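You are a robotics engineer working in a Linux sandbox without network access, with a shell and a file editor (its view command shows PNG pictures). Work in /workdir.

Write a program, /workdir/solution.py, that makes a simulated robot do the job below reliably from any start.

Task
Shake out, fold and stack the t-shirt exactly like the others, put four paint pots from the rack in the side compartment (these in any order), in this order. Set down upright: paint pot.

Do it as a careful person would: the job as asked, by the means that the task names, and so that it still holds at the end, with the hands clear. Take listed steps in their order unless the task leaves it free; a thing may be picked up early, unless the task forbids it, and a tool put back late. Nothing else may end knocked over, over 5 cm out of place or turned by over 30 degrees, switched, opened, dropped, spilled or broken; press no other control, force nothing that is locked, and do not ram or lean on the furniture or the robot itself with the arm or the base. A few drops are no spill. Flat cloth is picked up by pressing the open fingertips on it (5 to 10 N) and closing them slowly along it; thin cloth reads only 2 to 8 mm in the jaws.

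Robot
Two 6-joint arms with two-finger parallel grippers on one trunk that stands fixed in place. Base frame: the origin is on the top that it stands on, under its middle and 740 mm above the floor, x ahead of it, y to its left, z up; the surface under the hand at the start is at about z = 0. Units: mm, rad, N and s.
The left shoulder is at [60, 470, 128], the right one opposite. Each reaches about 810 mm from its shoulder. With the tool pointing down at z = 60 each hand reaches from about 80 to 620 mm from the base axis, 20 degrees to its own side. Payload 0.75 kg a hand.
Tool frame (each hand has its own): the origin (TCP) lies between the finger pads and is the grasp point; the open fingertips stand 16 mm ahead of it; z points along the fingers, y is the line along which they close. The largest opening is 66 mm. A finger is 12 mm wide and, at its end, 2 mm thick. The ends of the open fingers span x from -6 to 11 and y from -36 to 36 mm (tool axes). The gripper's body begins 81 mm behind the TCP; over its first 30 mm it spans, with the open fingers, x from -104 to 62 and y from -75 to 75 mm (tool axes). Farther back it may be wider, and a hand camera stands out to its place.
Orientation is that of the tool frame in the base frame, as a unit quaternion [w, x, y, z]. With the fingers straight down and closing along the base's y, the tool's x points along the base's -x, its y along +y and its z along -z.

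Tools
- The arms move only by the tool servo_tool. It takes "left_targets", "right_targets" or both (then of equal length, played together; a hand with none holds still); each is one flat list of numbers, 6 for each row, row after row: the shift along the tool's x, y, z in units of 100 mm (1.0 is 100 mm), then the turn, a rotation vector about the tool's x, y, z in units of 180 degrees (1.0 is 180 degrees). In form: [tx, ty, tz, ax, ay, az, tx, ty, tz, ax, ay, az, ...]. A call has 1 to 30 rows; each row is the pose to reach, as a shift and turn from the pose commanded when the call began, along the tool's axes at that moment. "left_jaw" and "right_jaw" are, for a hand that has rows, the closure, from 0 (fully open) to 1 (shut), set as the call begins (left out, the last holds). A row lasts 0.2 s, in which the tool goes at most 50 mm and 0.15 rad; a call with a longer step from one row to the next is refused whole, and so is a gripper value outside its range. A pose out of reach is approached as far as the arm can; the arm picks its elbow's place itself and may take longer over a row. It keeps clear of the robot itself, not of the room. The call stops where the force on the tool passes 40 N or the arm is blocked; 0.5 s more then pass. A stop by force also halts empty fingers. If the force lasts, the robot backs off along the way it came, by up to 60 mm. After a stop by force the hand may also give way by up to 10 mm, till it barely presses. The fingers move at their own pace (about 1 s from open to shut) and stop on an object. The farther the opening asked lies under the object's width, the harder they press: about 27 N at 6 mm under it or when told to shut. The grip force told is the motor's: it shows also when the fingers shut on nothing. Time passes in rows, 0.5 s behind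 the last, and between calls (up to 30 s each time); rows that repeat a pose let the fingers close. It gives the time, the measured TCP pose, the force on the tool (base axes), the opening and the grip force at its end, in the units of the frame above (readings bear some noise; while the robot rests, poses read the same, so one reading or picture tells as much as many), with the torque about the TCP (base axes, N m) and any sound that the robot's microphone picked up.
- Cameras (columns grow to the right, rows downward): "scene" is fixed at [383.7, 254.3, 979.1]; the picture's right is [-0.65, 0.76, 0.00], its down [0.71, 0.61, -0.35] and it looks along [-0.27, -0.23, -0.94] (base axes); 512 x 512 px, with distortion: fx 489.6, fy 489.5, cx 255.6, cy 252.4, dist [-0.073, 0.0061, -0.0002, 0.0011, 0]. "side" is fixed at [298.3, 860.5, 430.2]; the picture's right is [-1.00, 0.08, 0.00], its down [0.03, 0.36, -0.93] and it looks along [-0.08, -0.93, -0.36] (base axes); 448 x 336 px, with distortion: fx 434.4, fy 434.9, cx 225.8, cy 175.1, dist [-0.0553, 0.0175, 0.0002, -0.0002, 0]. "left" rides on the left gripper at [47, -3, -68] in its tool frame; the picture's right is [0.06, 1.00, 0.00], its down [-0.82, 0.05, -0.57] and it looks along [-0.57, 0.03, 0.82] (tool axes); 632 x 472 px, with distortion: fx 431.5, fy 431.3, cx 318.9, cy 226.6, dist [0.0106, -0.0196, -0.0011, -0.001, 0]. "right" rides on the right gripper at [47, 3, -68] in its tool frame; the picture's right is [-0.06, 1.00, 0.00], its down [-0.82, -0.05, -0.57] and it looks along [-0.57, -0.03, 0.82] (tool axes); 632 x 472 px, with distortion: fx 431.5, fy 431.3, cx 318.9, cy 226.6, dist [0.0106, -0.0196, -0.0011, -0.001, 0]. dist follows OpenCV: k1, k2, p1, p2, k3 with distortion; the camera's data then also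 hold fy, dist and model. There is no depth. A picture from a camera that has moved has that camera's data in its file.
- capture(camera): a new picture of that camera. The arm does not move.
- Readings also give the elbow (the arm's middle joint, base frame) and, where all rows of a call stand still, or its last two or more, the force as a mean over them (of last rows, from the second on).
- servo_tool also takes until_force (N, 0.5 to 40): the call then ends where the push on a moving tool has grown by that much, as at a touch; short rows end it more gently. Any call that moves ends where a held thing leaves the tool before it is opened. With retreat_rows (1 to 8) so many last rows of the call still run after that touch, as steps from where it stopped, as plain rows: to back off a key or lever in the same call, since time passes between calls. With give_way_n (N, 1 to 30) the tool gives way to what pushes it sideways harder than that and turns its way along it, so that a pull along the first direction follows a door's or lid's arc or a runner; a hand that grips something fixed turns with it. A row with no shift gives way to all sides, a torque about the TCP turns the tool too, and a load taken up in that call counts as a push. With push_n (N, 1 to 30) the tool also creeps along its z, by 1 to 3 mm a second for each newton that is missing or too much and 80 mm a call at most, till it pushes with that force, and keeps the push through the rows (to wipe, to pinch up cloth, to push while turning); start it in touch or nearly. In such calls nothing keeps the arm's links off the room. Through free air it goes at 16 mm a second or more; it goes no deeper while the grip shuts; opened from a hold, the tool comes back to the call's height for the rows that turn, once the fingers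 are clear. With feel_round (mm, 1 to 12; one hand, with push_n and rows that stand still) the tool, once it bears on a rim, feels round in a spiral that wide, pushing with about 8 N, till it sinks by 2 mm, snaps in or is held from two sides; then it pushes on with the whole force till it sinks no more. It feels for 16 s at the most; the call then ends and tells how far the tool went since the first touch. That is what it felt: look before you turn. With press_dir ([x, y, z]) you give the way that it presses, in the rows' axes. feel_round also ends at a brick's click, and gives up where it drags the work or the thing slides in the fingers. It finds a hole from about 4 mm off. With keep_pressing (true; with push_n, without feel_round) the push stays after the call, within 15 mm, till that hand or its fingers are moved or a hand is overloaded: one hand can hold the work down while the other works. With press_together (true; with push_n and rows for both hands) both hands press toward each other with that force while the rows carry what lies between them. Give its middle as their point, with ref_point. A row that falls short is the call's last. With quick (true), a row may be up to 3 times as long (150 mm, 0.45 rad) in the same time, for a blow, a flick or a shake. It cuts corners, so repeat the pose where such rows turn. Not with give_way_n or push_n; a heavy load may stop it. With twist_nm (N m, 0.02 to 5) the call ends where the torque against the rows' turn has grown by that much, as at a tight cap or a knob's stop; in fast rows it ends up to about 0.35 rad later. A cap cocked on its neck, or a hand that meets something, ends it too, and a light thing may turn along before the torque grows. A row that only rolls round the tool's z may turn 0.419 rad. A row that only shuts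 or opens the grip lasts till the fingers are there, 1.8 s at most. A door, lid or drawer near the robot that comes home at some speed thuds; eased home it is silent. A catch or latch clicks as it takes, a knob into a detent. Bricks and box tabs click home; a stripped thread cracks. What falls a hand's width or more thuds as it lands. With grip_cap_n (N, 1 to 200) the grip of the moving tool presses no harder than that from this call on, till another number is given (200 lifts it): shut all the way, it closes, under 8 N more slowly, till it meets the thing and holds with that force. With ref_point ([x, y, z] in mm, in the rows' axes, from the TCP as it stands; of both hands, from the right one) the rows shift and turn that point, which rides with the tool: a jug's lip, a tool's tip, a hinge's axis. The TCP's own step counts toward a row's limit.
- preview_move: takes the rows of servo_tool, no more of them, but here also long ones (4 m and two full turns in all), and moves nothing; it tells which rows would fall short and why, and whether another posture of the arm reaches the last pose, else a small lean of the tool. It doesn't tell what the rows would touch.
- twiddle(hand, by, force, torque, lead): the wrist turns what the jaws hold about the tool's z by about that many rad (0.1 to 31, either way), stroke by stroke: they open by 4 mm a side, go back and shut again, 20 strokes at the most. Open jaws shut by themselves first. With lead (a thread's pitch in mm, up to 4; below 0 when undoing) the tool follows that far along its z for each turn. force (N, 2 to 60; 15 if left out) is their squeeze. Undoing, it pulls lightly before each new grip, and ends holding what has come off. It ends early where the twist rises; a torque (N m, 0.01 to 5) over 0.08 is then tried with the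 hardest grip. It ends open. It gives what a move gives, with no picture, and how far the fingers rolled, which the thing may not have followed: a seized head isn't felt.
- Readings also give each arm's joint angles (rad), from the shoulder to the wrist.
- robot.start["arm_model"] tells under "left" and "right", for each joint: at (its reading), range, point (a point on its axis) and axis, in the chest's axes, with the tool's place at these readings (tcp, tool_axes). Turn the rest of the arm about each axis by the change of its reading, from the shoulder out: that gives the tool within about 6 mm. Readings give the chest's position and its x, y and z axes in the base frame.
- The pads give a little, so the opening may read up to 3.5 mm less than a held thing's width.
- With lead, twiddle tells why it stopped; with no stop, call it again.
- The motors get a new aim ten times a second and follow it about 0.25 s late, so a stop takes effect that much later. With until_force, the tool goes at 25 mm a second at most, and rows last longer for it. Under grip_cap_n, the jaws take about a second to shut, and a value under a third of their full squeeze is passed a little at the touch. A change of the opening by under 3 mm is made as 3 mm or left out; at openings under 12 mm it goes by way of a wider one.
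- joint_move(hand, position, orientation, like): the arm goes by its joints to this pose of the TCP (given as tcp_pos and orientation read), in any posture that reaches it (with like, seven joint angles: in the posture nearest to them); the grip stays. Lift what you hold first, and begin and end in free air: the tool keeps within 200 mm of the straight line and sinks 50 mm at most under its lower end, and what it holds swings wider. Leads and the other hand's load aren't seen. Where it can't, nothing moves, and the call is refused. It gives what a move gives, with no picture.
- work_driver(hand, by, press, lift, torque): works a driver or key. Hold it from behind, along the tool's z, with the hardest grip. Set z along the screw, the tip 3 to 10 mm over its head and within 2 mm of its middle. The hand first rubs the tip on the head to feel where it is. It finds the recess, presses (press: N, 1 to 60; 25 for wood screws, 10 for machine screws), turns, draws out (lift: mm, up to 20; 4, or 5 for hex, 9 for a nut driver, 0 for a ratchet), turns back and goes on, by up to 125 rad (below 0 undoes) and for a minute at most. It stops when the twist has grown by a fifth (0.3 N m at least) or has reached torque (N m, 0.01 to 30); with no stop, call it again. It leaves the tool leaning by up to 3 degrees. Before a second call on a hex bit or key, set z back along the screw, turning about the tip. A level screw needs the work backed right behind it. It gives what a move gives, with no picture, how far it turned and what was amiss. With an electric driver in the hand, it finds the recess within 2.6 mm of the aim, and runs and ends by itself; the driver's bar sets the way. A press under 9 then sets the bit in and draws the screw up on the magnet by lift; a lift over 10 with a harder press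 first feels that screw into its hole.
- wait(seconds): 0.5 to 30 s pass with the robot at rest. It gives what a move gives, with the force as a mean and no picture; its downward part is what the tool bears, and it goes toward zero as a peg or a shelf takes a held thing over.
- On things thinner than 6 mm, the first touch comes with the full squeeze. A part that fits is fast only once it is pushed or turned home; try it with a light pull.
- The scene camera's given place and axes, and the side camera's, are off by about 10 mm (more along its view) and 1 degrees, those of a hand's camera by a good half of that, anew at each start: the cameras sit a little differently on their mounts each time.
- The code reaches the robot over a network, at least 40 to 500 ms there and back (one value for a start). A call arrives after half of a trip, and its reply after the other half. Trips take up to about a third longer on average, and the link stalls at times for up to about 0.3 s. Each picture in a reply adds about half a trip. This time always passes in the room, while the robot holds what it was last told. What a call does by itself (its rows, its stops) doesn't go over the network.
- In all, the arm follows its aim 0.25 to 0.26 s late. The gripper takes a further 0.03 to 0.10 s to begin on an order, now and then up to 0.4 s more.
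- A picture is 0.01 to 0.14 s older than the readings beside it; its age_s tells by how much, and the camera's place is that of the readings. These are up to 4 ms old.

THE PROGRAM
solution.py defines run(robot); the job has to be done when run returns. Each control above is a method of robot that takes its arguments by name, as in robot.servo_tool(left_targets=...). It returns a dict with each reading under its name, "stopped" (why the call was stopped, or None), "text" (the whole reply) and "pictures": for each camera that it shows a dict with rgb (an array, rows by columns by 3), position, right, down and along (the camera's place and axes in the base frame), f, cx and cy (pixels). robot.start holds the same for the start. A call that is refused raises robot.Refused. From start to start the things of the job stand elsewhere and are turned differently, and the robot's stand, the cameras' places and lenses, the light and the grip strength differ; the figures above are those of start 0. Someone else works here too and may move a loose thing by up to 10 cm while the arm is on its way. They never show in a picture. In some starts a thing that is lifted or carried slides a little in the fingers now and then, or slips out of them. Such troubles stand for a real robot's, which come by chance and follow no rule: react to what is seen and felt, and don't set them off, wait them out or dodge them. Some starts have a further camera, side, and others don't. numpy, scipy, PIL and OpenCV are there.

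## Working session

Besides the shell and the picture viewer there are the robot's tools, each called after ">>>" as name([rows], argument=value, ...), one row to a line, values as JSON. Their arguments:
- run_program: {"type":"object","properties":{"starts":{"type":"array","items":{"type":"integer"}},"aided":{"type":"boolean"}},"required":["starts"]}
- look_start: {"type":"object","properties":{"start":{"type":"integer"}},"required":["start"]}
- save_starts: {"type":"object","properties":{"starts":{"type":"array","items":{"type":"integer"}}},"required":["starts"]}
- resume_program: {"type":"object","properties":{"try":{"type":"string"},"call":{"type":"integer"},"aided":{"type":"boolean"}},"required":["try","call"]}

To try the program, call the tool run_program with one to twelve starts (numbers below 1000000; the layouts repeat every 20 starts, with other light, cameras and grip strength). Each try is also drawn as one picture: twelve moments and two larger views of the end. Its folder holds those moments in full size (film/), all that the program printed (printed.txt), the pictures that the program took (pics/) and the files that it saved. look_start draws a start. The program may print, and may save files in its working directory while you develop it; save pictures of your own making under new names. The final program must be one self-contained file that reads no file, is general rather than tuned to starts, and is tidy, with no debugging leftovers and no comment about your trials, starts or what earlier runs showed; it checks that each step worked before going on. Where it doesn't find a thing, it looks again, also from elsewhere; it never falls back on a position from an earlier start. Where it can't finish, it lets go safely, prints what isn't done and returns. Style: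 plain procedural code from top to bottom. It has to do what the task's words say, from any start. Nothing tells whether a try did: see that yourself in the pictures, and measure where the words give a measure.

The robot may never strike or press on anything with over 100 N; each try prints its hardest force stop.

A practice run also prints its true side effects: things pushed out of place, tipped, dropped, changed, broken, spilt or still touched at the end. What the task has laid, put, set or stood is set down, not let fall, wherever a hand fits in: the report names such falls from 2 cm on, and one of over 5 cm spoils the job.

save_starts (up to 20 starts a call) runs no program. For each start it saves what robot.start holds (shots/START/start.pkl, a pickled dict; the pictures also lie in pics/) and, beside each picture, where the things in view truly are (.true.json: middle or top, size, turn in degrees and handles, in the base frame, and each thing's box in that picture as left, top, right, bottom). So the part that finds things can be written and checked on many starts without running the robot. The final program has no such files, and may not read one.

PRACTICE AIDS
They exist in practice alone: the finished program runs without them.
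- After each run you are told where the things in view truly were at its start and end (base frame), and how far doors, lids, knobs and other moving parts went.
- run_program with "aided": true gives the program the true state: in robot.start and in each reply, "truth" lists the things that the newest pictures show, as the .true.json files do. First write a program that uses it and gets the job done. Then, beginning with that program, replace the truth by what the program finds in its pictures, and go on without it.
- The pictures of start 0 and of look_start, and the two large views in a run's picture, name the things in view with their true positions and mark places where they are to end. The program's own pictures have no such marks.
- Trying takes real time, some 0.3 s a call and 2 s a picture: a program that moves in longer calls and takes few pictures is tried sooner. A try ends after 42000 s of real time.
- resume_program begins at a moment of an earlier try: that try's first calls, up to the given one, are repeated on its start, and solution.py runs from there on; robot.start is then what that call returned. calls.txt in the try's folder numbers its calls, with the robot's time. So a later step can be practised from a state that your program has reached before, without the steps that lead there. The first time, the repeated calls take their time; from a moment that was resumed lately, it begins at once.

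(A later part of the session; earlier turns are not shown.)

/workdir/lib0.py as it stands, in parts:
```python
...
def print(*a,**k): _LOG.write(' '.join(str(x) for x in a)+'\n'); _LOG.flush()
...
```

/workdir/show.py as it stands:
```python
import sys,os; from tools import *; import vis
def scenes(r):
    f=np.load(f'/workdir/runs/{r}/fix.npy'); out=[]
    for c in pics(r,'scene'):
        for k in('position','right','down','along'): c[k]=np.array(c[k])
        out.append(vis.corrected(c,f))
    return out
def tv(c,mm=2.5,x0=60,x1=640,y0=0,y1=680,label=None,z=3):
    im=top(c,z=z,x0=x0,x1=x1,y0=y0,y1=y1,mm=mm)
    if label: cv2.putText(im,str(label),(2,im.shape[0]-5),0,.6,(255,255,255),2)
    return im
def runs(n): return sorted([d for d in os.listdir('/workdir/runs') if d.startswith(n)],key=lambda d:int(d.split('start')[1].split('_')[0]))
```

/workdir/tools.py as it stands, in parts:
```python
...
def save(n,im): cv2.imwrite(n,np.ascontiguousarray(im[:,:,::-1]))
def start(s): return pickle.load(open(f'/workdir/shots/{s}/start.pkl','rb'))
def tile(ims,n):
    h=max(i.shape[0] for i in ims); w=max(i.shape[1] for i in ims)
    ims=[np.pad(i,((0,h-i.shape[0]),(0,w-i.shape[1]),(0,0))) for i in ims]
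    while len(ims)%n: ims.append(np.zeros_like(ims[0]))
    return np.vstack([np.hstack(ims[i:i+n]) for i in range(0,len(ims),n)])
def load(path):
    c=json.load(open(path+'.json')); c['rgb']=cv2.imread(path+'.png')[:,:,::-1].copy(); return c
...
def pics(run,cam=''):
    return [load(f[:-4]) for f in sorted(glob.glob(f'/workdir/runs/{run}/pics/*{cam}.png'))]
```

View /workdir/start0/pics/000_scene.png

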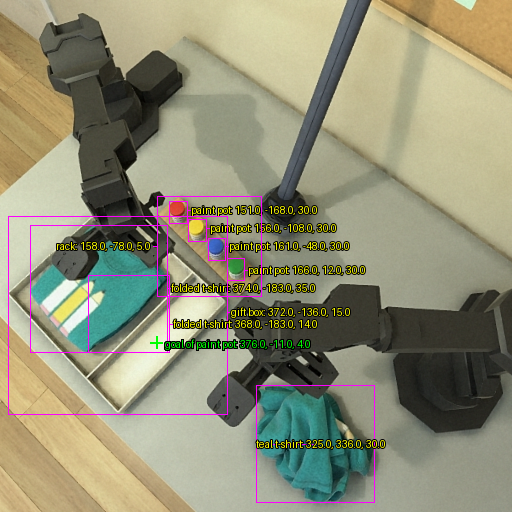

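View /workdir/v/a.png

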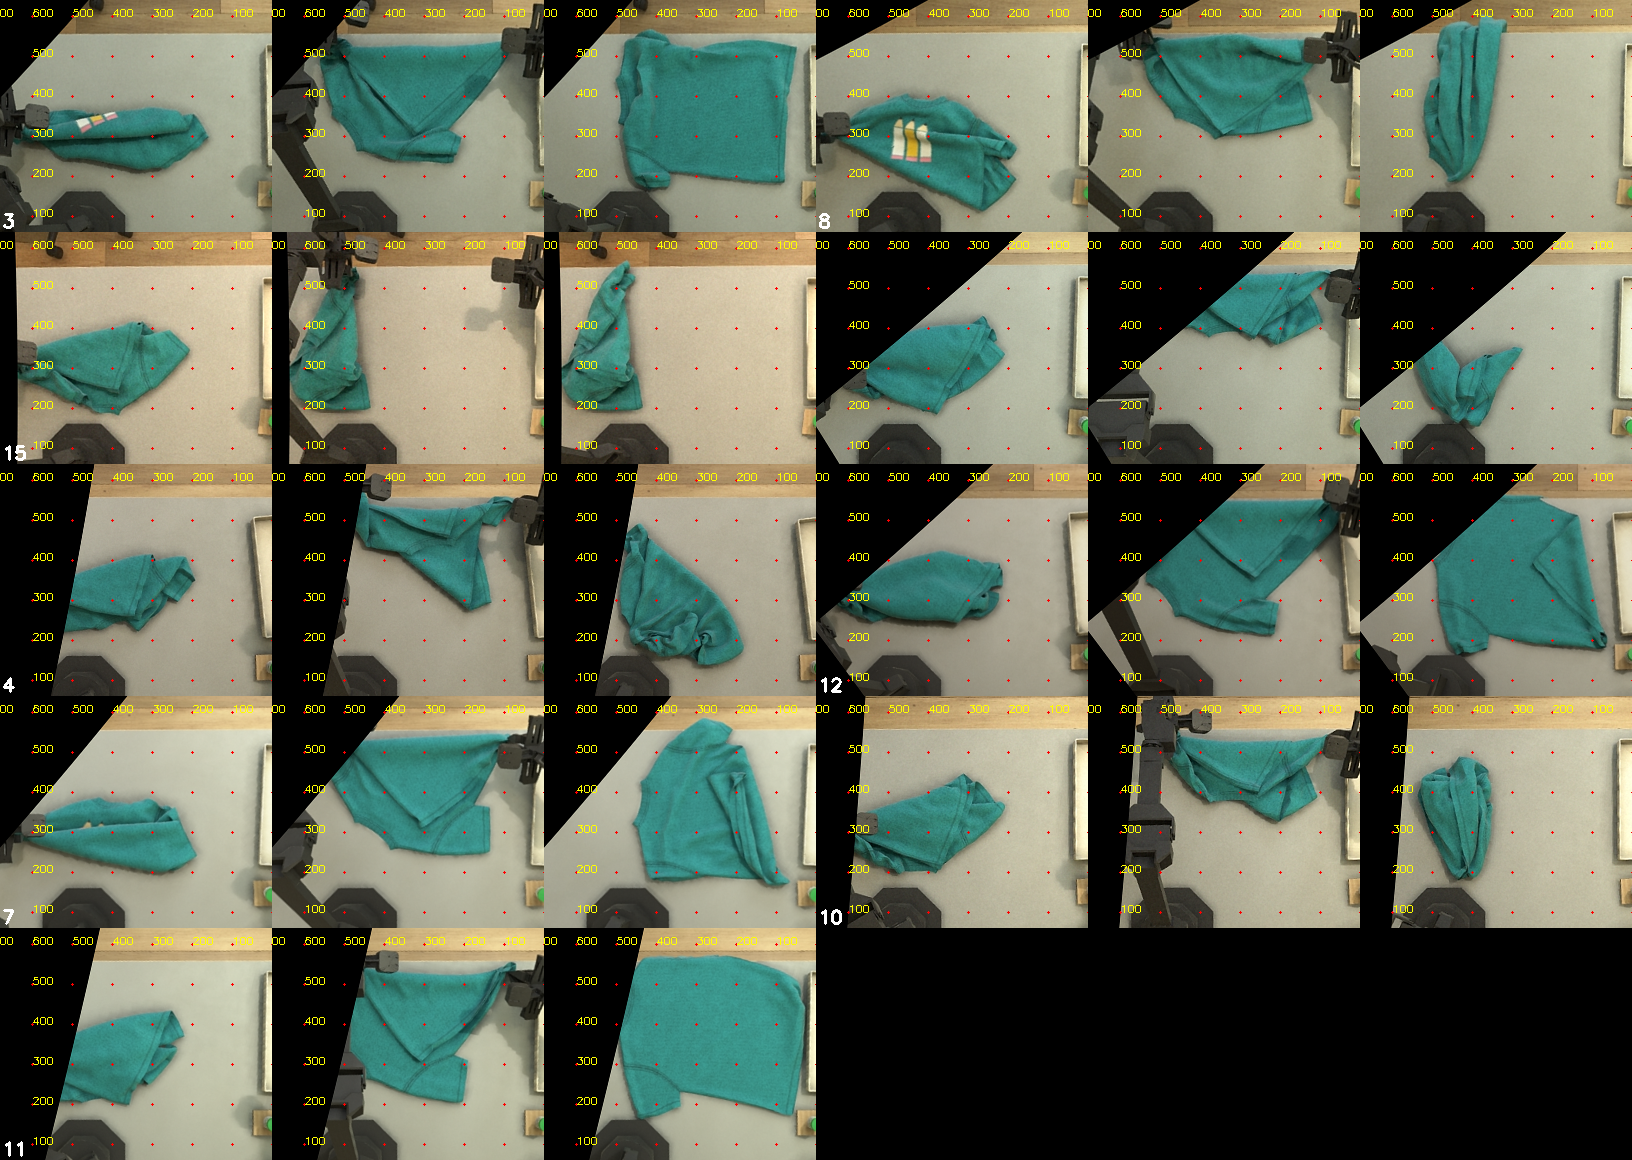

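```bash
cd /workdir && cat runs/005_start11/log.txt | cut -c1-220; ls runs/005_start11 runs/005_start11/pics
```

```text
#1[2s] t=3.1  | l [170 756 272] e=[ 0 -4 -8] F=[-1 -8 -5] w=65.9 | r [ 280 -148  198] e=[ 0  2 -2] F=[5 9 2] w=65.9
#2 cap scene TRUE [[399, 375, 2], [316, 373, 5], [282, 419, 1], [423, 308, 1]] [233, 304, 9] 0.17 88.0
#3[3s] t=7.0  | l [422 307  48] e=[ 2 -2  8] F=[1 0 4] w=40.0 | r [ 280 -148  198] e=[ 0  2 -2] F=[5 8 1] w=65.9
#4[8s] t=8.0  | l [423 307  20] e=[ 4 -4 11] F=[ 0  0 11] w=40.0 | r [ 280 -148  198] e=[ 0  2 -2] F=[4 7 2] w=65.9
   pinch miss {'left': array([ 2.5, -1.8,  2.1])}
#5[36s] t=10.1  | l [426 310  20] e=[ 7 -1 11] F=[1 1 9] w=4.4 | r [ 280 -148  198] e=[ 0  2 -2] F=[3 6 2] w=65.9
#6[61s] t=14.7  | l [302 126 554] e=[ 2 -4 -6] F=[ 0  2 -8] w=4.4 | r [ 280 -149  198] e=[ 0  1 -2] F=[3 5 1] w=65.9
#7[21s] t=16.7  | l [299 130 558] e=[-1  0 -2] F=[ -3   8 -17] w=4.4 | r [ 280 -149  198] e=[ 0  1 -2] F=[3 6 1] w=65.9
#8[51s] t=21.2  | l [298 615  50] e=[-2 -5  0] F=[ 0 -2  3] w=4.4 | r [ 280 -149  198] e=[ 0  1 -2] F=[1 4 0] w=65.9
#9 cap scene TRUE [[199, 358, 8], [373, 221, 2], [340, 251, 1], [290, 604, 27]] [212, 447, 2] 0.36 52.0
tip [376. 222.] d 388.9351298916363
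#10[55s] t=25.1  | l [298 615  49] e=[-2 -5 -1] F=[ 0 -2  2] w=4.4 | r [376 222  35] e=[ 2 -2 -2] F=[-10 -20   3] w=35.9
#11[16s] t=26.3  | l [298 615  49] e=[-2 -5 -1] F=[ 0 -1  2] w=4.4 | r [377 226  13] e=[5 0 7] F=[ -9 -16   5] w=35.9
   pinch miss {'right': array([ 3.3,  2. , -1.7])}
#12[24s] t=28.1  | l [298 615  49] e=[-2 -5 -1] F=[ 0 -1  2] w=4.4 | r [374 228  10] e=[2 2 4] F=[1 6 2] w=1.9
#13[35s] t=31.0  | l [222 476 397] e=[  2   2 -23] F=[-3  0 -9] w=4.4 | r [222  78 411] e=[ 2  3 -9] F=[ 5 14 10] w=1.9
#14[18s] t=32.9  | l [222 473 395] e=[  2  -1 -25] F=[-4  1 -9] w=4.4 | r [222  74 419] e=[ 2 -1 -1] F=[ -4 -14 -13] w=1.9
#15 cap side TRUE [[169, 281, 168], [242, 79, 416], [225, 194, 72], [213, 461, 364]] [203, 461, 155] 0.2 424.0
#16[40s] t=36.4  | l [536 475  22] e=[  6   1 -14] F=[-11   0   9] w=4.4 | r [528  74  36] e=[-2 -1  0] F=[-7 -9  3] w=1.9
#17 cap scene TRUE [[306, 309, 18], [547, 79, 26], [207, 219, 2], [514, 465, 10]] [310, 483, 2] 0.58 42.0
right holds 1
#18[35s] t=38.7  | l [538 475  24] e=[  8   1 -12] F=[4 0 1] w=44.0 | r [529  75  35] e=[-1  0 -1] F=[-7 -7  2] w=1.9
#19[10s] t=39.7  | l [534 475  96] e=[  4   1 -34] F=[-1  0 -4] w=44.4 | r [529  75  35] e=[-1  0 -1] F=[-7 -8  1] w=1.9
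shoulder [207.23529412 225.70588235] 342.417040340534
#20[22s] t=42.6  | l [233 222  25] e=[ 11  -1 -15] F=[0 0 3] w=40.3 | r [529  75  35] e=[-1  0 -1] F=[-6 -7  2] w=1.9
#21[11s] t=43.8 stopped in row 3 (left hand): the force on the tool passed its limit at 62 N (the readings are from after the stop); the commanded pose is now the measured one | l [237 218  19] e=[22 -7 10] F=[0 0 3] w=3
   pinch miss {'left': array([14. , -5.8,  1.4])}
#22[55s] t=49.4  | l [236 219  19] e=[-1  1  0] F=[0 1 1] w=3.3 | r [529  75  34] e=[-1  0 -2] F=[4 4 0] w=1.9
#23[37s] t=53.4  | l [506 426 436] e=[  6  -2 -14] F=[-3 -1 -7] w=3.3 | r [502  84 414] e=[  2   4 -16] F=[ 2  1 -3] w=1.9
#24[17s] t=55.7  | l [501 427 444] e=[ 1 -1 -6] F=[-12   0 -16] w=3.3 | r [502  74 431] e=[ 2 -6  1] F=[-13 -14  -9] w=1.9
#25 cap side TRUE [[471, 59, 104], [498, 75, 411], [497, 448, 430], [573, 329, -54]] [534, 473, 178] 0.16 447.0
#26[31s] t=59.5  | l [196 427  45] e=[ 6 -1  9] F=[7 0 0] w=3.3 | r [190  84  46] e=[ 0  4 10] F=[1 3 3] w=1.9
#27[16s] t=61.7  | l [209 426  49] e=[19 -1 13] F=[17 -1 -2] w=41.4 | r [190  83  44] e=[0 3 8] F=[1 4 2] w=45.1
#28[8s] t=66.7  | l [179 756 279] e=[ 9 -4 -1] F=[-2 -7 -5] w=44.8 | r [ 276 -430  275] e=[-4  0 -5] F=[ 0  1 -5] w=45.1
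#29 cap scene TRUE [[449, 58, 1], [178, 60, 3], [172, 449, 8], [580, 321, -116]] [449, 480, 2] 0.88 34.0
#30[1s] t=69.2  | l [227 405 400] e=[ -3  75 -20] F=[-2  2 -9] w=44.8 | r [ 276 -430  276] e=[-4  0 -4] F=[ 0  1 -3] w=45.1
#31 cap left TRUE [[449, 58, 1], [178, 60, 3], [172, 449, 8], [580, 321, -116]] [449, 480, 2] 0.88 34.0
runs/005_start11:
arm.jsonl
calls.txt
film
film.png
fix.npy
log.txt
pics
printed.txt
solution.py
truth.jsonl

runs/005_start11/pics:
000_left.json
000_left.png
000_right.json
000_right.png
000_scene.json
000_scene.png
000_side.json
000_side.png
002_scene.json
002_scene.png
011_scene.json
011_scene.png
019_side.json
019_side.png
021_scene.json
021_scene.png
032_side.json
032_side.png
037_scene.json
037_scene.png
039_left.json
039_left.png
```

```bash
cd /workdir && cat > t_arm.py <<'E'
import json,pickle,numpy as np,glob
from scipy.spatial.transform import Rotation as Rot
np.set_printoptions(linewidth=200,suppress=True,precision=3)
def model(s): return pickle.load(open(f'shots/{s}/start.pkl','rb'))['arm_model']
m=model(11); print(json.dumps(m['left'],default=lambda o:np.round(o,4).tolist())[:2500])
E
python t_arm.py
```

```text
{"at": [0.65834, -0.08186, 0.0, 1.64724, -0.00087, 1.5961, 0.65485], "range": [[-3.05433, 3.05433], [-1.81514, 1.22173], [0.0, 0.0], [0.03491, 3.10669], [-3.05433, 3.05433], [-1.8326, 2.19911], [-3.05433, 3.05433]], "point": [[60.0, 470.0, -48.0], [60.0, 470.0, 0.0], [60.0, 470.0, 0.0], [87.5, 448.7, 303.9], [245.7, 326.4, 305.0], [324.8, 265.2, 305.5], [323.2, 266.5, 200.8]], "axis": [[0.0, 0.0, -1.0], [0.6118, 0.791, 0.0], [0.0, 0.0, 0.0], [0.6118, 0.791, 0.0], [-0.791, 0.6118, -0.0054], [0.6118, 0.791, 0.001], [0.0151, -0.0129, 0.9998]], "slides": [false, false, false, false, false, false, false], "tcp": [321.9, 267.8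, 105.8], "tool_axes": [[-0.9999, 0.0026, 0.0144], [0.0028, 0.9999, 0.0129], [-0.0143, 0.0129, -0.9998]]}
```

```bash
cd /workdir && cat > t_arm.py <<'E'
import json,pickle,numpy as np,glob,sys
from scipy.spatial.transform import Rotation as Rot
np.set_printoptions(linewidth=220,suppress=True,precision=0)
def model(s): return pickle.load(open(f'shots/{s%20}/start.pkl','rb'))['arm_model']
J=[0,1,3,4,5,6]
def fk(m,q):
    R=np.eye(3); t=np.zeros(3); ax=[];pt=[]
    for j in J:
        a=np.array(m['axis'][j]); p=np.array(m['point'][j])
        ax.append(R@a); pt.append(R@p+t)
        r=Rot.from_rotvec(a*(q[j]-m['at'][j])).as_matrix()
        t=t+R@(p-r@p); R=R@r
    P=R@np.array(m['tcp'])+t; M=R@np.array(m['tool_axes']).T
    ax=np.array(ax); pt=np.array(pt)
    return P+[0,0,128],M,np.vstack([np.cross(ax,P-pt).T,ax.T])
def ik(m,q,P,M):
    q=np.array(q,float)
    for i in range(8):
        p,R,Jm=fk(m,q); e=np.r_[P-p,200*Rot.from_matrix(M@R.T).as_rotvec()]; Jm[3:]*=200
        q[J]+=np.linalg.solve(Jm.T@Jm+np.eye(6)*1,Jm.T@e)
    return q
if __name__=='__main__':
  for run in sys.argv[1:]:
    s=int(run.split('start')[1]); m=model(s); prev={}
    print(run)
    for h in('left','right'):
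      for l in open(f'runs/{run}/arm.jsonl'):
        d=json.loads(l)
        if h not in d: continue
        P,M,p,o,q=d[h]; q=np.array(q); pf,Mf,_=fk(m[h],q); qc=ik(m[h],q,np.array(P),np.array(M))
        dq=(qc-prev.get(h,qc))[J]; prev[h]=qc
        print(h[0],np.array(P),'e',np.array(p)-P,'fk',pf-p,'dq',dq*1000,'err',(q-qc)[J]*1000)
E
python t_arm.py 005_start11 005_start3 005_start1
```

```text
005_start11
l [170. 760. 280.] e [ 0. -4. -8.] fk [-0.  0.  0.] dq [0. 0. 0. 0. 0. 0.] err [-7.  1. 28. 16. -5. -2.]
l [421. 309.  40.] e [ 2. -2.  8.] fk [ 0.  0. -0.] dq [1629.  434.  281.    0. -716.  230.] err [ -2.  -8. -17.   7.  21.   5.]
l [419. 310.   9.] e [ 4. -4. 11.] fk [-0.  0.  0.] dq [ -2.  52.  43.   0. -95.  -2.] err [  0. -16. -21.   7.  22.   6.]
l [419. 310.   9.] e [ 7. -1. 11.] fk [-0. -1.  0.] dq [ 0.  0.  0. -0. -0.  0.] err [ -5. -16. -19.  -0.  10.  -3.]
l [300. 130. 560.] e [ 2. -4. -6.] fk [0. 0. 0.] dq [  538.  -353. -1190.    -0.   504.  -332.] err [  9.  20. -18. -19.  23.  13.]
l [300. 130. 560.] e [-1. -0. -2.] fk [ 0.  0. -0.] dq [-0. -0.  0.  0. -0. -0.] err [ 14.   0.   3. -24.   9.  16.]
l [300. 620.  50.] e [-2. -5. -0.] fk [ 0.  0. -0.] dq [-1515.   -35.  1569.    -1.  -496. -1864.] err [ 4. -9. 12. 17.  0. -5.]
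l [220. 474. 420.] e [  2.   2. -23.] fk [ 0. -0.  0.] dq [ 534. -371. -979.   -0. 1350.  533.] err [-22. -42. 125.  11. -81. -21.]
l [220. 474. 420.] e [  2.  -1. -25.] fk [-0.  0. -0.] dq [ 0.  0. -0. -0.  0.  0.] err [ -8. -49. 139.  11. -88.   0.]
l [530. 474.  36.] e [  6.   1. -14.] fk [-1. -0. -0.] dq [   16.   930.   205.     0. -1135.    17.] err [ -6.  35. -10.  11. -26.  -7.]
l [530. 474.  36.] e [  8.   1. -12.] fk [0. 0. 0.] dq [ 0.  0. -0.  0.  0.  0.] err [ -6.  35. -15.  10. -33.  -7.]
l [530. 474. 130.] e [  4.   1. -34.] fk [ 0. -0.  1.] dq [   0.  -97. -169.    0.  266.   -0.] err [ -6.  59.  19.  10. -48.  -7.]
l [223. 224.  40.] e [ 11.  -1. -15.] fk [ 1. -0.  1.] dq [ 996. -403.  914.    1. -510. 2129.] err [-24.  50.  -0. -10. -62. -17.]
l [215. 225.   9.] e [22. -7. 10.] fk [-0.  0.  0.] dq [  21.   63.   57.    0. -120.   20.] err [-39.  -3. -43. -20.   0. -17.]
l [237. 218.  19.] e [-1.  1.  0.] fk [-0.  1. -0.] dq [-39.  -3. -43. -20.  -1. -17.] err [-2.  0. -0.  4. 10. -7.]
l [500. 427. 450.] e [  6.  -2. -14.] fk [-0. -0.  0.] dq [ -873.    87. -1563.    19.   920. -2028.] err [ -0.  37. -20.   8.  34.   4.]
l [500. 427. 450.] e [ 1. -1. -6.] fk [0. 0. 0.] dq [-0.  0. -0.  0.  0. -0.] err [ -2.  20. -17.   8.  25.   2.]
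l [190. 427.  36.] e [ 6. -1.  9.] fk [ 0. -0.  0.] dq [ 220. -692. 2062.   -0. -768.  221.] err [-20.   5. -41.  10.  42. -25.]
l [190. 427.  36.] e [19. -1. 13.] fk [-0. -0. -0.] dq [-0.  0.  0.  0.  0. -0.] err [-22.   5. -57.  -6.  12. -31.]
l [170. 760. 280.] e [ 9. -4. -1.] fk [-0.  0.  0.] dq [-1525.   389. -1188.     1.   800.  1093.] err [ 30.  18. -15.   2.  26.  14.]
l [230. 330. 420.] e [ -3.  75. -20.] fk [0. 0. 0.] dq [1897.  -94. -422.    1.  515.  850.] err [-326. -165.  222.    9.  -52. -136.]
r [ 280. -150.  200.] e [ 0.  2. -2.] fk [-0. -0. -0.] dq [0. 0. 0. 0. 0. 0.] err [ 2. 10. -4.  3. -1.  5.]
r [374. 224.  37.] e [ 2. -2. -2.] fk [0. 0. 1.] dq [  177.  1022.  -860.    -1. -1219.  -109.] err [ -5.   4. -11.  18.  21. -15.]
r [372. 226.   6.] e [5. 0. 7.] fk [-0.  0.  0.] dq [  3.  56.   4.  -0. -77.   3.] err [ -6.  -0. -21.   3.  17.  -5.]
r [372. 226.   6.] e [2. 2. 4.] fk [-0.  0.  1.] dq [ 0. -0.  0. -0. -0.  0.] err [ -1.   5. -23.   8.  14.  -9.]
r [220.  75. 420.] e [ 2.  3. -9.] fk [ 0.  0. -1.] dq [ 136. -840.    7.    1. 1017. -101.] err [-2. 18. -5. -3. 11. -9.]
r [220.  75. 420.] e [ 2. -1. -1.] fk [-1.  1. -0.] dq [ 0.  0. -0. -0.  0. -0.] err [-0.  1. -0. -5.  6. -5.]
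r [530.  75.  36.] e [-2. -1. -0.] fk [-0.  0.  0.] dq [-426.  697.   -1.   -1. -548. -425.] err [ 1. -1. -2.  8. 14.  5.]
r [500.  80. 430.] e [  2.   4. -16.] fk [ 0. -0.  0.] dq [  37. -440.   -9.   -1. -379.   38.] err [ -1.  11.  14.  19.   7. -11.]
r [500.  80. 430.] e [ 2. -6.  1.] fk [ 0.  0. -1.] dq [ 0.  0. -0.  0.  0. -0.] err [ -6. -17.  28.  -5.  -5.  15.]
r [190.  80.  36.] e [ 0.  4. 10.] fk [ 1. -0.  0.] dq [ 443.  276.  151.    2. 1143.  440.] err [  1.  -6. -22.  -5.   8.   1.]
r [190.  80.  36.] e [0. 3. 8.] fk [ 1. -0.  0.] dq [ 0. -0.  0. -0. -0.  0.] err [  1.  -5. -17.  -7.   4.   4.]
r [ 280. -430.  280.] e [-4. -0. -5.] fk [-0. -0. -0.] dq [-1159. -1303.   988.     0.   315.    63.] err [-23.  -9.  23.  26.  -5. -12.]
005_start3
l [170. 760. 280.] e [ -4.  -1. -10.] fk [0. 0. 0.] dq [0. 0. 0. 0. 0. 0.] err [-22.   8.  26.  16.  -5. -20.]
l [318. 443.  40.] e [1. 0. 5.] fk [-0.  0. -0.] dq [ 1314.    53.   799.    -1.  -853. -1323.] err [ -9. -15.  -3.  13.   8.  -8.]
l [317. 442.   9.] e [ 5. -1. 10.] fk [-0.  0.  0.] dq [   1.   83.   44.   -0. -127.    2.] err [ -8. -27. -17.  13.  23.  -9.]
l [317. 442.   9.] e [ 7. -2. 10.] fk [-1. -0.  0.] dq [ 0.  0.  0.  0. -0.  0.] err [ -2. -27. -17.  13.  19.  -8.]
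l [300. 130. 560.] e [ 1. -3. -4.] fk [-0. -0.  0.] dq [  849.    -2. -1710.     1.   673.  1216.] err [  9.  23. -30. -14.  27.  -5.]
l [300. 130. 560.] e [-6. -2.  0.] fk [-0.  0.  0.] dq [-0. -0.  0. -0. -0. -0.] err [ 28.   2.  -9. -30.  13.  11.]
l [300. 620.  50.] e [-0. -4. -3.] fk [-0. -0. -0.] dq [-1514.   -36.  1571.    -1.  -498. -1863.] err [ -4.   0.  12.  25. -10. -13.]
l [220. 526. 420.] e [  3.   2. -20.] fk [ 0.  0. -0.] dq [ 221. -344. -998.   -0. 1343.  219.] err [-22. -33. 109.  18. -73.  -6.]
l [220. 526. 420.] e [  6.   2. -20.] fk [-0.  0. -0.] dq [0. 0. 0. 0. 0. 0.] err [-15. -25. 105.  18. -76.   1.]
l [530. 526.  36.] e [  1.  -3. -14.] fk [ 0. -0.  1.] dq [  219.   913.   206.     0. -1119.   220.] err [ -0.  22.   9.  15. -29.  -1.]
l [530. 526.  36.] e [  4.  -3. -14.] fk [ 0.  0. -0.] dq [-0. -0.  0.  0.  0.  0.] err [  2.  31.  -0.  13. -34.   1.]
l [530. 526. 130.] e [ -0.  -4. -29.] fk [-0.  0.  0.] dq [  -0.  -95. -171.    0.  266.   -0.] err [  2.  39.  36.  13. -47.   1.]
l [251. 250.  40.] e [ 10.  -2. -11.] fk [-0. -0.  1.] dq [ 974. -427.  948.    1. -520. 2003.] err [-17.  38.  -5.  -3. -52. -20.]
l [243. 252.   9.] e [20. -8. 11.] fk [ 0. -0.  0.] dq [  16.   60.   63.    0. -122.   16.] err [-31.  -7. -42.  -7.  -5. -29.]
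l [263. 245.  20.] e [-0. -0.  0.] fk [-0. -0. -0.] dq [-31.  -8. -41.  -6.  -5. -28.] err [-0.  0. -1.  2.  2. -0.]
l [500. 414. 450.] e [  6.  -1. -10.] fk [-0. -0. -0.] dq [ -713.   103. -1577.     4.   917. -1745.] err [-3. 25. -7. 10. 10. 11.]
l [500. 414. 450.] e [  4.  -1. -11.] fk [-0.  0. -0.] dq [ 0. -0.  0. -0. -0.  0.] err [ -0.  -7.  49.   4. -26.  11.]
l [190. 414.  36.] e [ 6. -1.  7.] fk [ 0. -0.  0.] dq [ 281. -666. 2041.   -0. -764.  282.] err [-15.  -1. -29.   8.  26. -11.]
l [196. 412.  43.] e [11. -1.  4.] fk [-0.  0. -0.] dq [-15.   1. -29.   9.  26. -13.] err [ -6.  -2. -15. -13. -23. -11.]
l [170. 760. 280.] e [ 0. -2. -5.] fk [ 0. -0.  0.] dq [-1602.   364. -1146.    -8.   783.  1014.] err [ -3.   3.  14.   9.   2. -11.]
l [230. 330. 420.] e [ -2.  31. -14.] fk [-0.  0. -0.] dq [1897.  -94. -421.    1.  515.  850.] err [-117.  -94.  143.    1.  -45.  -37.]
r [ 280. -150.  200.] e [-1.  3. -2.] fk [ 0.  0. -0.] dq [0. 0. 0. 0. 0. 0.] err [ 5. 12. -7.  2. -1.  4.]
r [301. 170.  42.] e [ 3.  0. -1.] fk [ 0. -0. -1.] dq [ 243.  886. -852.   -0. -575. -213.] err [ -5.  25. -48.   2.  35.  -5.]
r [298. 170.  11.] e [ 8.  5. 17.] fk [-1.  0.  1.] dq [  4.  46.   5.   0. -25.   4.] err [ -7.  -0. -48.  -3.  13.  -4.]
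r [298. 170.  11.] e [-1.  8. 14.] fk [-1.  0.  1.] dq [ 0.  0. -0. -0.  0.  0.] err [  7.   2. -43.  -3.  11.  -1.]
r [220.  75. 420.] e [ 0.  4. -9.] fk [-0. -0.  1.] dq [  70. -693.   -2.   -0.  321.    3.] err [ 5. 13.  4. -9. -2. -2.]
r [220.  75. 420.] e [-3. -7. -2.] fk [-0. -0.  0.] dq [ 0. -0.  0. -0. -0. -0.] err [  5. -40.  67. -10. -21.   0.]
r [530.  75.  36.] e [-3.  1. -3.] fk [-0.  0. -0.] dq [-426.  697.   -1.   -1. -548. -425.] err [ 3. -0.  7. 11.  1. -2.]
r [500.  80. 430.] e [ -1.   8. -20.] fk [ 0. -0. -0.] dq [  37. -440.  -10.   -1. -379.   38.] err [  6.  12.  26.  18.  -2. -11.]
r [500.  80. 430.] e [-5. -1. -4.] fk [ 0. -0. -0.] dq [-0. -0.  0.  0. -0. -0.] err [  5. -31.  66.  -1. -31.  10.]
r [190.  80.  36.] e [0. 2. 6.] fk [0. 0. 1.] dq [ 443.  276.  151.    2. 1143.  441.] err [  3. -14.   3.  -9. -10.  -4.]
r [190.  82.  42.] e [ 0.  0. -0.] fk [0. 0. 1.] dq [  4. -15.   7.  -8. -12.  -4.] err [-0.  1. -3. -1.  2. -1.]
r [ 280. -430.  280.] e [-0.  1. -7.] fk [-0. -0. -0.] dq [-1162. -1288.   981.     8.   328.    67.] err [-16.   7.  20.  24.  -7. -12.]
005_start1
l [170. 760. 280.] e [ -2.  -3. -11.] fk [ 0. -0. -0.] dq [0. 0. 0. 0. 0. 0.] err [-14.   6.  32.  16.  -3. -14.]
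l [300. 130. 200.] e [-3.  5. -1.] fk [ 0. -0. -0.] dq [2164.  345. -154.    0. -192.   70.] err [  0. -13.  23.  -3.  -1.  12.]
l [450. 100. 300.] e [ -2.  -4. -14.] fk [-1.  0.  0.] dq [-197.  271. -707.    1.   61.  850.] err [ 9. 17. 10. -1.  9. -6.]
l [300.   0. 200.] e [-2.  2.  3.] fk [ 0. -0.  1.] dq [  340.   183.   -15.    -1.   172. -1231.] err [  4. -14.  14.  -9.  -1.  10.]
l [200.   0. 130.] e [ 1.  1. -9.] fk [-0. -0.  0.] dq [ 183. -164.  514.    1. -316.  706.] err [ 2. 19. -1. -9.  2. -1.]
l [170. 760. 280.] e [ -3.  -3. -11.] fk [ 0.  0. -0.] dq [-2490.  -636.   362.    -0.   274.  -395.] err [-15.   1.  37.  16.  -9. -26.]
r [ 280. -430.  280.] e [ 1. -2. -1.] fk [-0.  0.  0.] dq [0. 0. 0. 0. 0. 0.] err [-23.   0.   2.  17.  -4. -13.]
r [136.  -9. 110.] e [ 0. -1.  5.] fk [ 0.  0. -0.] dq [1228.  846. -432.   -0. -414.    6.] err [  3. -15.   5. -10.   0.  12.]
r [136.  -9.  42.] e [1. 2. 6.] fk [-0. -0. -0.] dq [   0.   75.  115.   -0. -191.    0.] err [  3.  -8.  -8. -10.   8.  10.]
r [136.  -9.  42.] e [2. 0. 4.] fk [0. 0. 0.] dq [ 0.  0. -0.  0.  0.  0.] err [  1.  -8.  -1. -12.  -1.   9.]
r [426. -31.  70.] e [-1. -2.  7.] fk [ 0. -0. -0.] dq [-531.  395. -811.   -0.  406. -532.] err [ -2. -25.  26.   1.  -9.   1.]
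r [426. -31.  36.] e [ 1.  2. 10.] fk [ 0. -1.  0.] dq [  0.  23.  70.  -0. -84.   0.] err [ -2. -13.  -9.   3.   7.  -0.]
r [426. -31.  36.] e [ 1.  0. 10.] fk [ 0. -0. -0.] dq [ 0.  0. -0. -0.  0.  0.] err [ -2. -11. -11.   3.  14.  -0.]
r [426. -31. 150.] e [  1.   1. -14.] fk [ 0. -0.  1.] dq [  -0. -168.  -61.    0.   89.   -0.] err [ -2.  38. -25.   1.  18.  -0.]
r [137. -69. 110.] e [2. 2. 4.] fk [ 0. -0. -0.] dq [ 505. -516.  976.    0. -320.  505.] err [  1.  -6.  -4. -12.  -4.   3.]
r [137. -69.  42.] e [2. 3. 3.] fk [ 0. -0.  0.] dq [   0.   93.  110.   -0. -203.    0.] err [  1.  -5.  -6. -14.  -4.   4.]
r [137. -69.  42.] e [3. 1. 1.] fk [-0. -0.  0.] dq [ 0.  0. -0.  0.  0.  0.] err [  0.  -3.   1. -14.  -7.   8.]
r [374. -31.  70.] e [-0.  0.  8.] fk [-0. -0. -0.] dq [-431.  405. -792.    1.  386. 1139.] err [  1. -17.   6.  -1.  -3.  -7.]
r [374. -31.  36.] e [1. 1. 8.] fk [1. 0. 0.] dq [ -0.  29.  63.   0. -91.  -0.] err [ -1. -16.   2.  -1.  -4.  -5.]
r [374. -31.  36.] e [-0. -0.  5.] fk [0. 0. 1.] dq [ 0. -0.  0. -0. -0.  0.] err [ -1. -11.   2.   1.   3.  -3.]
r [374. -31. 150.] e [-1. -0. -8.] fk [-0.  0. -1.] dq [   0.  -36. -318.    0.  353.    0.] err [ 1. 13.  6.  1.  0. -1.]
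r [ 139. -129.  110.] e [3. 2. 6.] fk [-0.  0. -0.] dq [  393.  -670.  1179.    -1.  -509. -1178.] err [ -3.  -9. -12.  -7.   6.   9.]
r [ 139. -129.   42.] e [3. 2. 6.] fk [-0. -0.  0.] dq [   0.  110.  112.   -0. -222.    0.] err [ -1. -13.  -7.  -9.   3.   8.]
r [ 139. -129.   42.] e [2. 2. 4.] fk [-0.  0. -0.] dq [-0. -0.  0. -0. -0. -0.] err [-1. -9. -4. -9. -2.  8.]
r [322. -31.  70.] e [-0.  2.  8.] fk [-1.  0. -0.] dq [-310.  450. -828.   -0.  378. -310.] err [  4. -11.  -7.  -3.   4.   5.]
r [322. -31.  36.] e [0. 2. 8.] fk [0. 0. 1.] dq [  0.  36.  54.  -0. -90.   0.] err [  2. -14.  -6.  -3.   3.   1.]
r [322. -31.  36.] e [0. 3. 8.] fk [ 0. -0.  1.] dq [ 0.  0. -0. -0.  0.  0.] err [  2. -14.  -6.  -2.   3.   1.]
r [322. -31. 150.] e [ -2.  -2. -11.] fk [ 0. -0. -0.] dq [  -0.  -75. -255.    0.  331.   -0.] err [  0.   4.  31.   0. -16.  -2.]
r [ 140. -189.  110.] e [2. 1. 6.] fk [ 0. -1.  0.] dq [ 261. -701. 1128.    0. -426.  261.] err [ -1. -18.  -2.  -9.  -0.   4.]
r [ 140. -189.   42.] e [3. 4. 5.] fk [-0. -0. -0.] dq [   0.  127.  120.   -0. -247.    0.] err [ -1. -12.  -7.  -9.  -1.   7.]
r [ 140. -189.   42.] e [3. 3. 3.] fk [0. 1. 1.] dq [-0. -0.  0.  0.  0. -0.] err [ -1.  -9.  -6. -10.  -5.   7.]
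r [270. -31.  70.] e [ -95. -114.   61.] fk [-0. -0.  0.] dq [-169.  525. -894.    1.  368. 1402.] err [  110.  -516.   541.    -8.   -29. -1018.]
r [270. -31.  36.] e [-4. -0.  1.] fk [-0.  0.  0.] dq [    0.    41.    49.    -1.   -90. -1131.] err [ 7. -7.  9.  3. -2.  1.]
r [270. -31.  36.] e [-4. -0.  1.] fk [ 0. -1. -0.] dq [-0. -0.  0.  0.  0.  0.] err [ 5. -6.  9.  3.  2.  1.]
r [270. -31. 150.] e [ -3.   1. -11.] fk [-0.  0.  1.] dq [  -0.  -96. -231.    0.  327.   -0.] err [ 5. 19.  4.  3. -2. -1.]
r [ 280. -430.  280.] e [-1. -0. -6.] fk [0. 0. 0.] dq [-945. -895.  646.   -0.  249. -162.] err [-14.   9.  14.  14.  -1. -10.]
```

```bash
cd /workdir && cat > t1.py <<'E'
from show import *
ims=[]
for r in ('005_start11','005_start3','005_start12'):
    c=scenes(r)[-1]; ims.append(tv(c,mm=1.2,x0=80,x1=640,y0=20,y1=600,label=r))
for r in ('005_start11','005_start3','005_start12'):
    c=pics(r,'left')[-1]; ims.append(cv2.resize(c['rgb'],(483,361)))
save('v/a.png',tile(ims,3))
E
python t1.py; tail -5 runs/005_start11/calls.txt; python - <<'E'
import json
l=open('/workdir/runs/005_start11/truth.jsonl').readlines()[-1]
for x in json.loads(l)[1]: print(x)
E
```

```text
27 61.7 s servo_tool
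28 66.7 s servo_tool
29 66.8 s capture
30 69.2 s servo_tool
31 69.2 s capture
{'name': 'teal t-shirt', 'centre': [395.0, 271.0, -2.0], 'corners': [[506.0, 49.0, 4.0], [565.0, 433.0, 1.0], [172.0, 449.0, 8.0], [175.0, 63.0, 13.0]], 'top_z': 34.0, 'own_corners': [[449.0, 58.0, 1.0], [178.0, 60.0, 3.0], [172.0, 449.0, 8.0], [580.0, 321.0, -116.0]], 'lies_open': 0.88, 'neck': [449.0, 480.0, 2.0]}
{'name': 'paint pot', 'centre': [155.0, -170.0, 30.0], 'size': [33.0, 33.0, 48.0], 'yaw': 90.0, 'tilt': 0, 'foot_top_z': [6.0, 54.0]}
{'name': 'side compartment', 'top': [380.0, -23.0, 4.0], 'size': [88.0, 289.0], 'yaw': 89.0}
{'name': 'paint pot', 'centre': [155.0, 10.0, 30.0], 'size': [33.0, 33.0, 48.0], 'yaw': 90.0, 'tilt': 0, 'foot_top_z': [6.0, 54.0]}
{'name': 'paint pot', 'centre': [155.0, -50.0, 30.0], 'size': [33.0, 33.0, 48.0], 'yaw': 90.0, 'tilt': 0, 'foot_top_z': [6.0, 54.0]}
{'name': 'paint pot', 'centre': [155.0, -110.0, 30.0], 'size': [33.0, 33.0, 48.0], 'yaw': 90.0, 'tilt': 0, 'foot_top_z': [6.0, 54.0]}
{'name': 'folded t-shirt', 'centre': [381.0, -195.0, 35.0], 'size': [215.0, 244.0, 21.0], 'yaw': 90.0, 'tilt': 0, 'foot_top_z': [25.0, 45.0]}
{'name': 'folded t-shirt', 'centre': [375.0, -196.0, 14.0], 'size': [215.0, 244.0, 21.0], 'yaw': 88.0, 'tilt': 0, 'foot_top_z': [2.0, 26.0]}
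{'name': 'gift box', 'centre': [378.0, -148.0, 15.0], 'size': [345.0, 295.0, 30.0], 'yaw': 89.0, 'tilt': 0, 'foot_top_z': [0.0, 30.0]}
```

View /workdir/v/a.png

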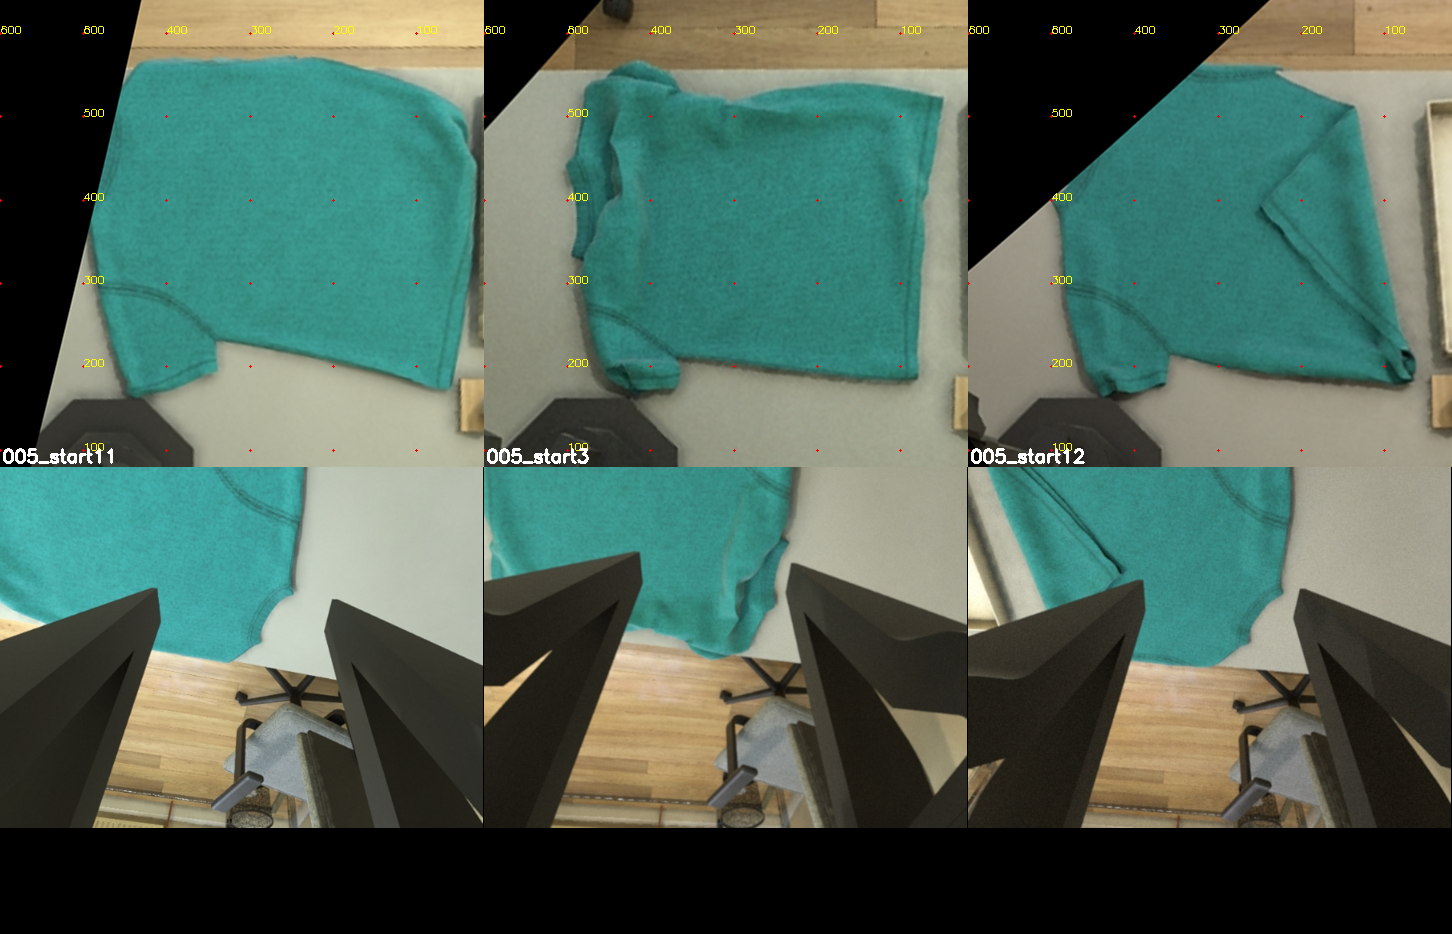

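```bash
cd /workdir
cat > t2.py <<'E'
from t_arm import *
import re,os
np.set_printoptions(precision=1)
A=[];B=[]
for run in sorted(os.listdir('runs')):
    if not run.startswith('005'): continue
    s=int(run.split('start')[1]); m=model(s)
    L=[l for l in open(f'runs/{run}/log.txt') if re.match(r'#\d+\[',l)]
    for l,j in zip(L,open(f'runs/{run}/arm.jsonl')):
        d=json.loads(j)
        F=re.findall(r'F=\[([^\]]*)\]',l)
        if 'stopped' in l: continue
        for h in d:
            f=np.array(F[0 if h=='left' else 1].split(),float)
            P,M,p,o,q=d[h]; q=np.array(q); pf,Mf,Jm=fk(m[h],q); qc=ik(m[h],q,np.array(P),np.array(M))
            if h=='right' or s in(1,2,5): 
                A.append((q-qc)[J]); B.append(Jm[:3].T@f/1000)
            if h=='right' and P[2]<20: print(s,np.round(P),'e',np.round(np.array(p)-P),'F',f,'err',(q-qc)[J]*1000,'tau',Jm[:3].T@f/1000,'q',q[[1,3,5]]*57.3)
A=np.array(A);B=np.array(B)
for j in range(5):
    ok=abs(A[:,j])<.06
    print(j,np.polyfit(A[ok,j],B[ok,j],1),np.corrcoef(A[ok,j],B[ok,j])[0,1],A[ok,j].std())
E
python t2.py
```

```text
0 [327. 215.   9.] e [ 7. -0. 15.] F [ -6. -19.  10.] err [ -9.6 -12.9 -17.4   0.6  19.1  -7.5] tau [-1.1 -5.3 -0.7 -0.2  1.2 -0. ] q [62.7 38.1 31.1]
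0 [327. 215.   9.] e [-4.  4. 10.] F [ -7. -15.   7.] err [  5.4  -5.9 -17.4   7.6  14.1  -7.5] tau [ 0.9 -3.4  0.1  0.1  1.2 -0. ] q [63.1 38.1 30.8]
0 [433. 106.  11.] e [ 4.  2. 18.] F [-11. -20.   9.] err [ -5.  -15.3 -19.8   5.6  12.2  -9.7] tau [-1.2 -3.9  1.1 -0.3  2.9 -0. ] q [58.3 38.8 51.1]
0 [433. 106.  11.] e [ 5.  4. 17.] F [-1. -3.  8.] err [ -5.  -14.3 -19.8   9.6   0.2   4.3] tau [-0.6 -5.2 -2.6 -0.1 -0.3  0. ] q [58.4 38.8 50.4]
10 [354. 215.   8.] e [ 8.  1. 19.] F [-4. -8.  7.] err [-11.3 -14.3 -19.2  10.8   9.  -13.9] tau [ 0.3 -4.3 -1.6  0.  -0.1  0. ] q [63.8 38.  24.8]
10 [354. 215.   8.] e [ 2.  2. 10.] F [ -5. -12.   4.] err [ -2.3  -6.3 -19.2   6.8  12.   -9.9] tau [-0.1 -1.6  0.6 -0.   0.9 -0. ] q [64.3 38.  25. ]
10 [403. 127.  11.] e [ 4.  1. 14.] F [ -8. -14.   6.] err [ -4.6  -2.4 -35.7   3.6  26.9  -8.3] tau [-0.1 -2.5  0.9 -0.   2.1 -0. ] q [59.6 37.  51.8]
10 [403. 127.  11.] e [-1.  4.  9.] F [-4. -7.  5.] err [  2.4   6.6 -39.7   5.6  26.9  -6.3] tau [ 0.  -2.6 -0.3  0.   0.9 -0. ] q [60.1 36.8 51.8]
11 [372. 226.   6.] e [5. 0. 7.] F [ -9. -16.   5.] err [ -5.9  -0.5 -21.4   3.1  16.9  -4.7] tau [ 1.2 -1.7  0.9  0.1  0.9 -0. ] q [67.5 38.  12.8]
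11 [372. 226.   6.] e [2. 2. 4.] F [1. 6. 2.] err [ -0.9   4.5 -23.4   8.1  13.9  -8.7] tau [ 1.2 -2.2 -2.   0.1 -0.9  0. ] q [67.8 37.9 12.6]
12 [359. 217.   8.] e [ 4.  6. 23.] F [ -4. -11.   9.] err [ -1.4  -5.6 -51.   -7.4  21.8   6.5] tau [-0.6 -5.7 -2.2 -0.1 -0.2  0. ] q [65.  36.1 23. ]
12 [359. 217.   8.] e [-4.  9. 16.] F [ -7. -16.   7.] err [ 10.6   5.4 -53.  -19.4  25.8  16.5] tau [ 0.1 -3.5 -0.2  0.   0.8  0. ] q [65.6 36.  23.2]
15 [340. 214.   9.] e [ 7.  3. 17.] F [-3. -9.  9.] err [ -6.3 -10.6 -20.6  -1.7   0.8  -2.3] tau [-0.5 -5.7 -2.3 -0.1 -0.2  0. ] q [63.3 38.  27.5]
15 [340. 214.   9.] e [-2.  5. 10.] F [-3. -6.  5.] err [  4.7   1.4 -29.6  -0.7  12.8  -2.3] tau [ 0.4 -3.  -1.   0.   0.1  0. ] q [64.  37.5 28.2]
15 [263. 513.   4.] e [ 170. -275.  124.] F [-2. -8.  2.] err [ -1547.4 -17125.6  33590.8  39247.5   4189.5 -33310.7] tau [-1.6 -1.6 -0.7 -0.  -0.2 -0. ] q [70.7 23.6  1.6]
15 [263. 513.   4.] e [ 170. -275.  123.] F [-2. -9.  2.] err [  -284.6 -16966.5  34315.2 -36032.6 -23736.3  35819.1] tau [-1.9 -1.6 -0.6 -0.  -0.2 -0. ] q [70.7 23.7  1.8]
3 [298. 170.  11.] e [ 8.  5. 17.] F [ 6. 12.  9.] err [ -7.1  -0.4 -48.5  -2.7  13.5  -4.3] tau [-0.9 -7.5 -6.3 -0.2 -3.2  0. ] q [59.1 37.  52.4]
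3 [298. 170.  11.] e [-1.  8. 14.] F [ 0. -1.  6.] err [  6.9   1.6 -43.5  -2.7  11.5  -1.3] tau [-0.2 -4.  -2.2 -0.1 -0.5  0. ] q [59.2 37.3 52.3]
4 [350. 202.   9.] e [ 3. -1. 18.] F [ -7. -21.  10.] err [ -1.2 -34.2  14.5 -23.3   8.1  14.2] tau [-1.5 -5.1 -0.1 -0.2  1.5  0. ] q [61.  40.2 31.6]
4 [350. 202.   9.] e [-6.  5. 15.] F [-5. -9.  6.] err [  9.8 -22.2   1.5   0.7   2.1  -1.8] tau [ 0.8 -3.3 -0.7  0.1  0.5 -0. ] q [61.7 39.5 31.3]
4 [309. 144.  11.] e [-1.  1. 15.] F [ -9. -22.   7.] err [  2.7 -18.2 -12.3  -6.6  24.4  -1.9] tau [ 0.1 -2.2  2.5  0.   3.8 -0. ] q [57.  39.3 59.9]
4 [309. 144.  11.] e [-2.  3. 12.] F [-3. -7.  5.] err [  5.7 -11.2 -16.3  -6.6  12.4  -1.9] tau [ 0.1 -2.5 -0.3  0.   1.  -0. ] q [57.4 39.1 59.2]
7 [242. 200.  11.] e [4. 1. 7.] F [0. 1. 4.] err [-3.2 -5.9 -7.6 -9.   3.9  0.1] tau [ 0.2 -2.9 -1.8  0.  -0.6 -0. ] q [59.3 39.7 47. ]
7 [242. 200.  11.] e [3. 1. 6.] F [ 0. -4.  2.] err [ -3.2   3.1 -19.6  -3.   12.9  -3.9] tau [-0.7 -1.   0.  -0.2  0.4  0. ] q [59.8 39.  47.5]
8 [187. 192.  11.] e [5. 3. 9.] F [ -3. -19.   4.] err [ -1.8   2.8 -32.2 -13.8  18.4   2.9] tau [-0.5 -0.6  2.5 -0.1  3.1 -0. ] q [59.2 37.1 56.6]
8 [187. 192.  11.] e [3. 3. 7.] F [ -4. -16.   4.] err [ -1.8   7.8 -36.2  -9.8  14.4   2.9] tau [ 0.6 -0.9  1.9  0.1  2.6 -0. ] q [59.5 36.9 56.4]
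0 [11.5  0. ] 0.19164409199341775 0.007374300119902999
1 [34.5 -0.4] 0.25406028631231703 0.014859865667892243
2 [29.7  0.1] 0.2624379652981113 0.020126985172146616
3 [3.6 0. ] 0.27329719221279486 0.009491289030618242
4 [21.7  0.2] 0.17005840245889134 0.012943581093065091
```

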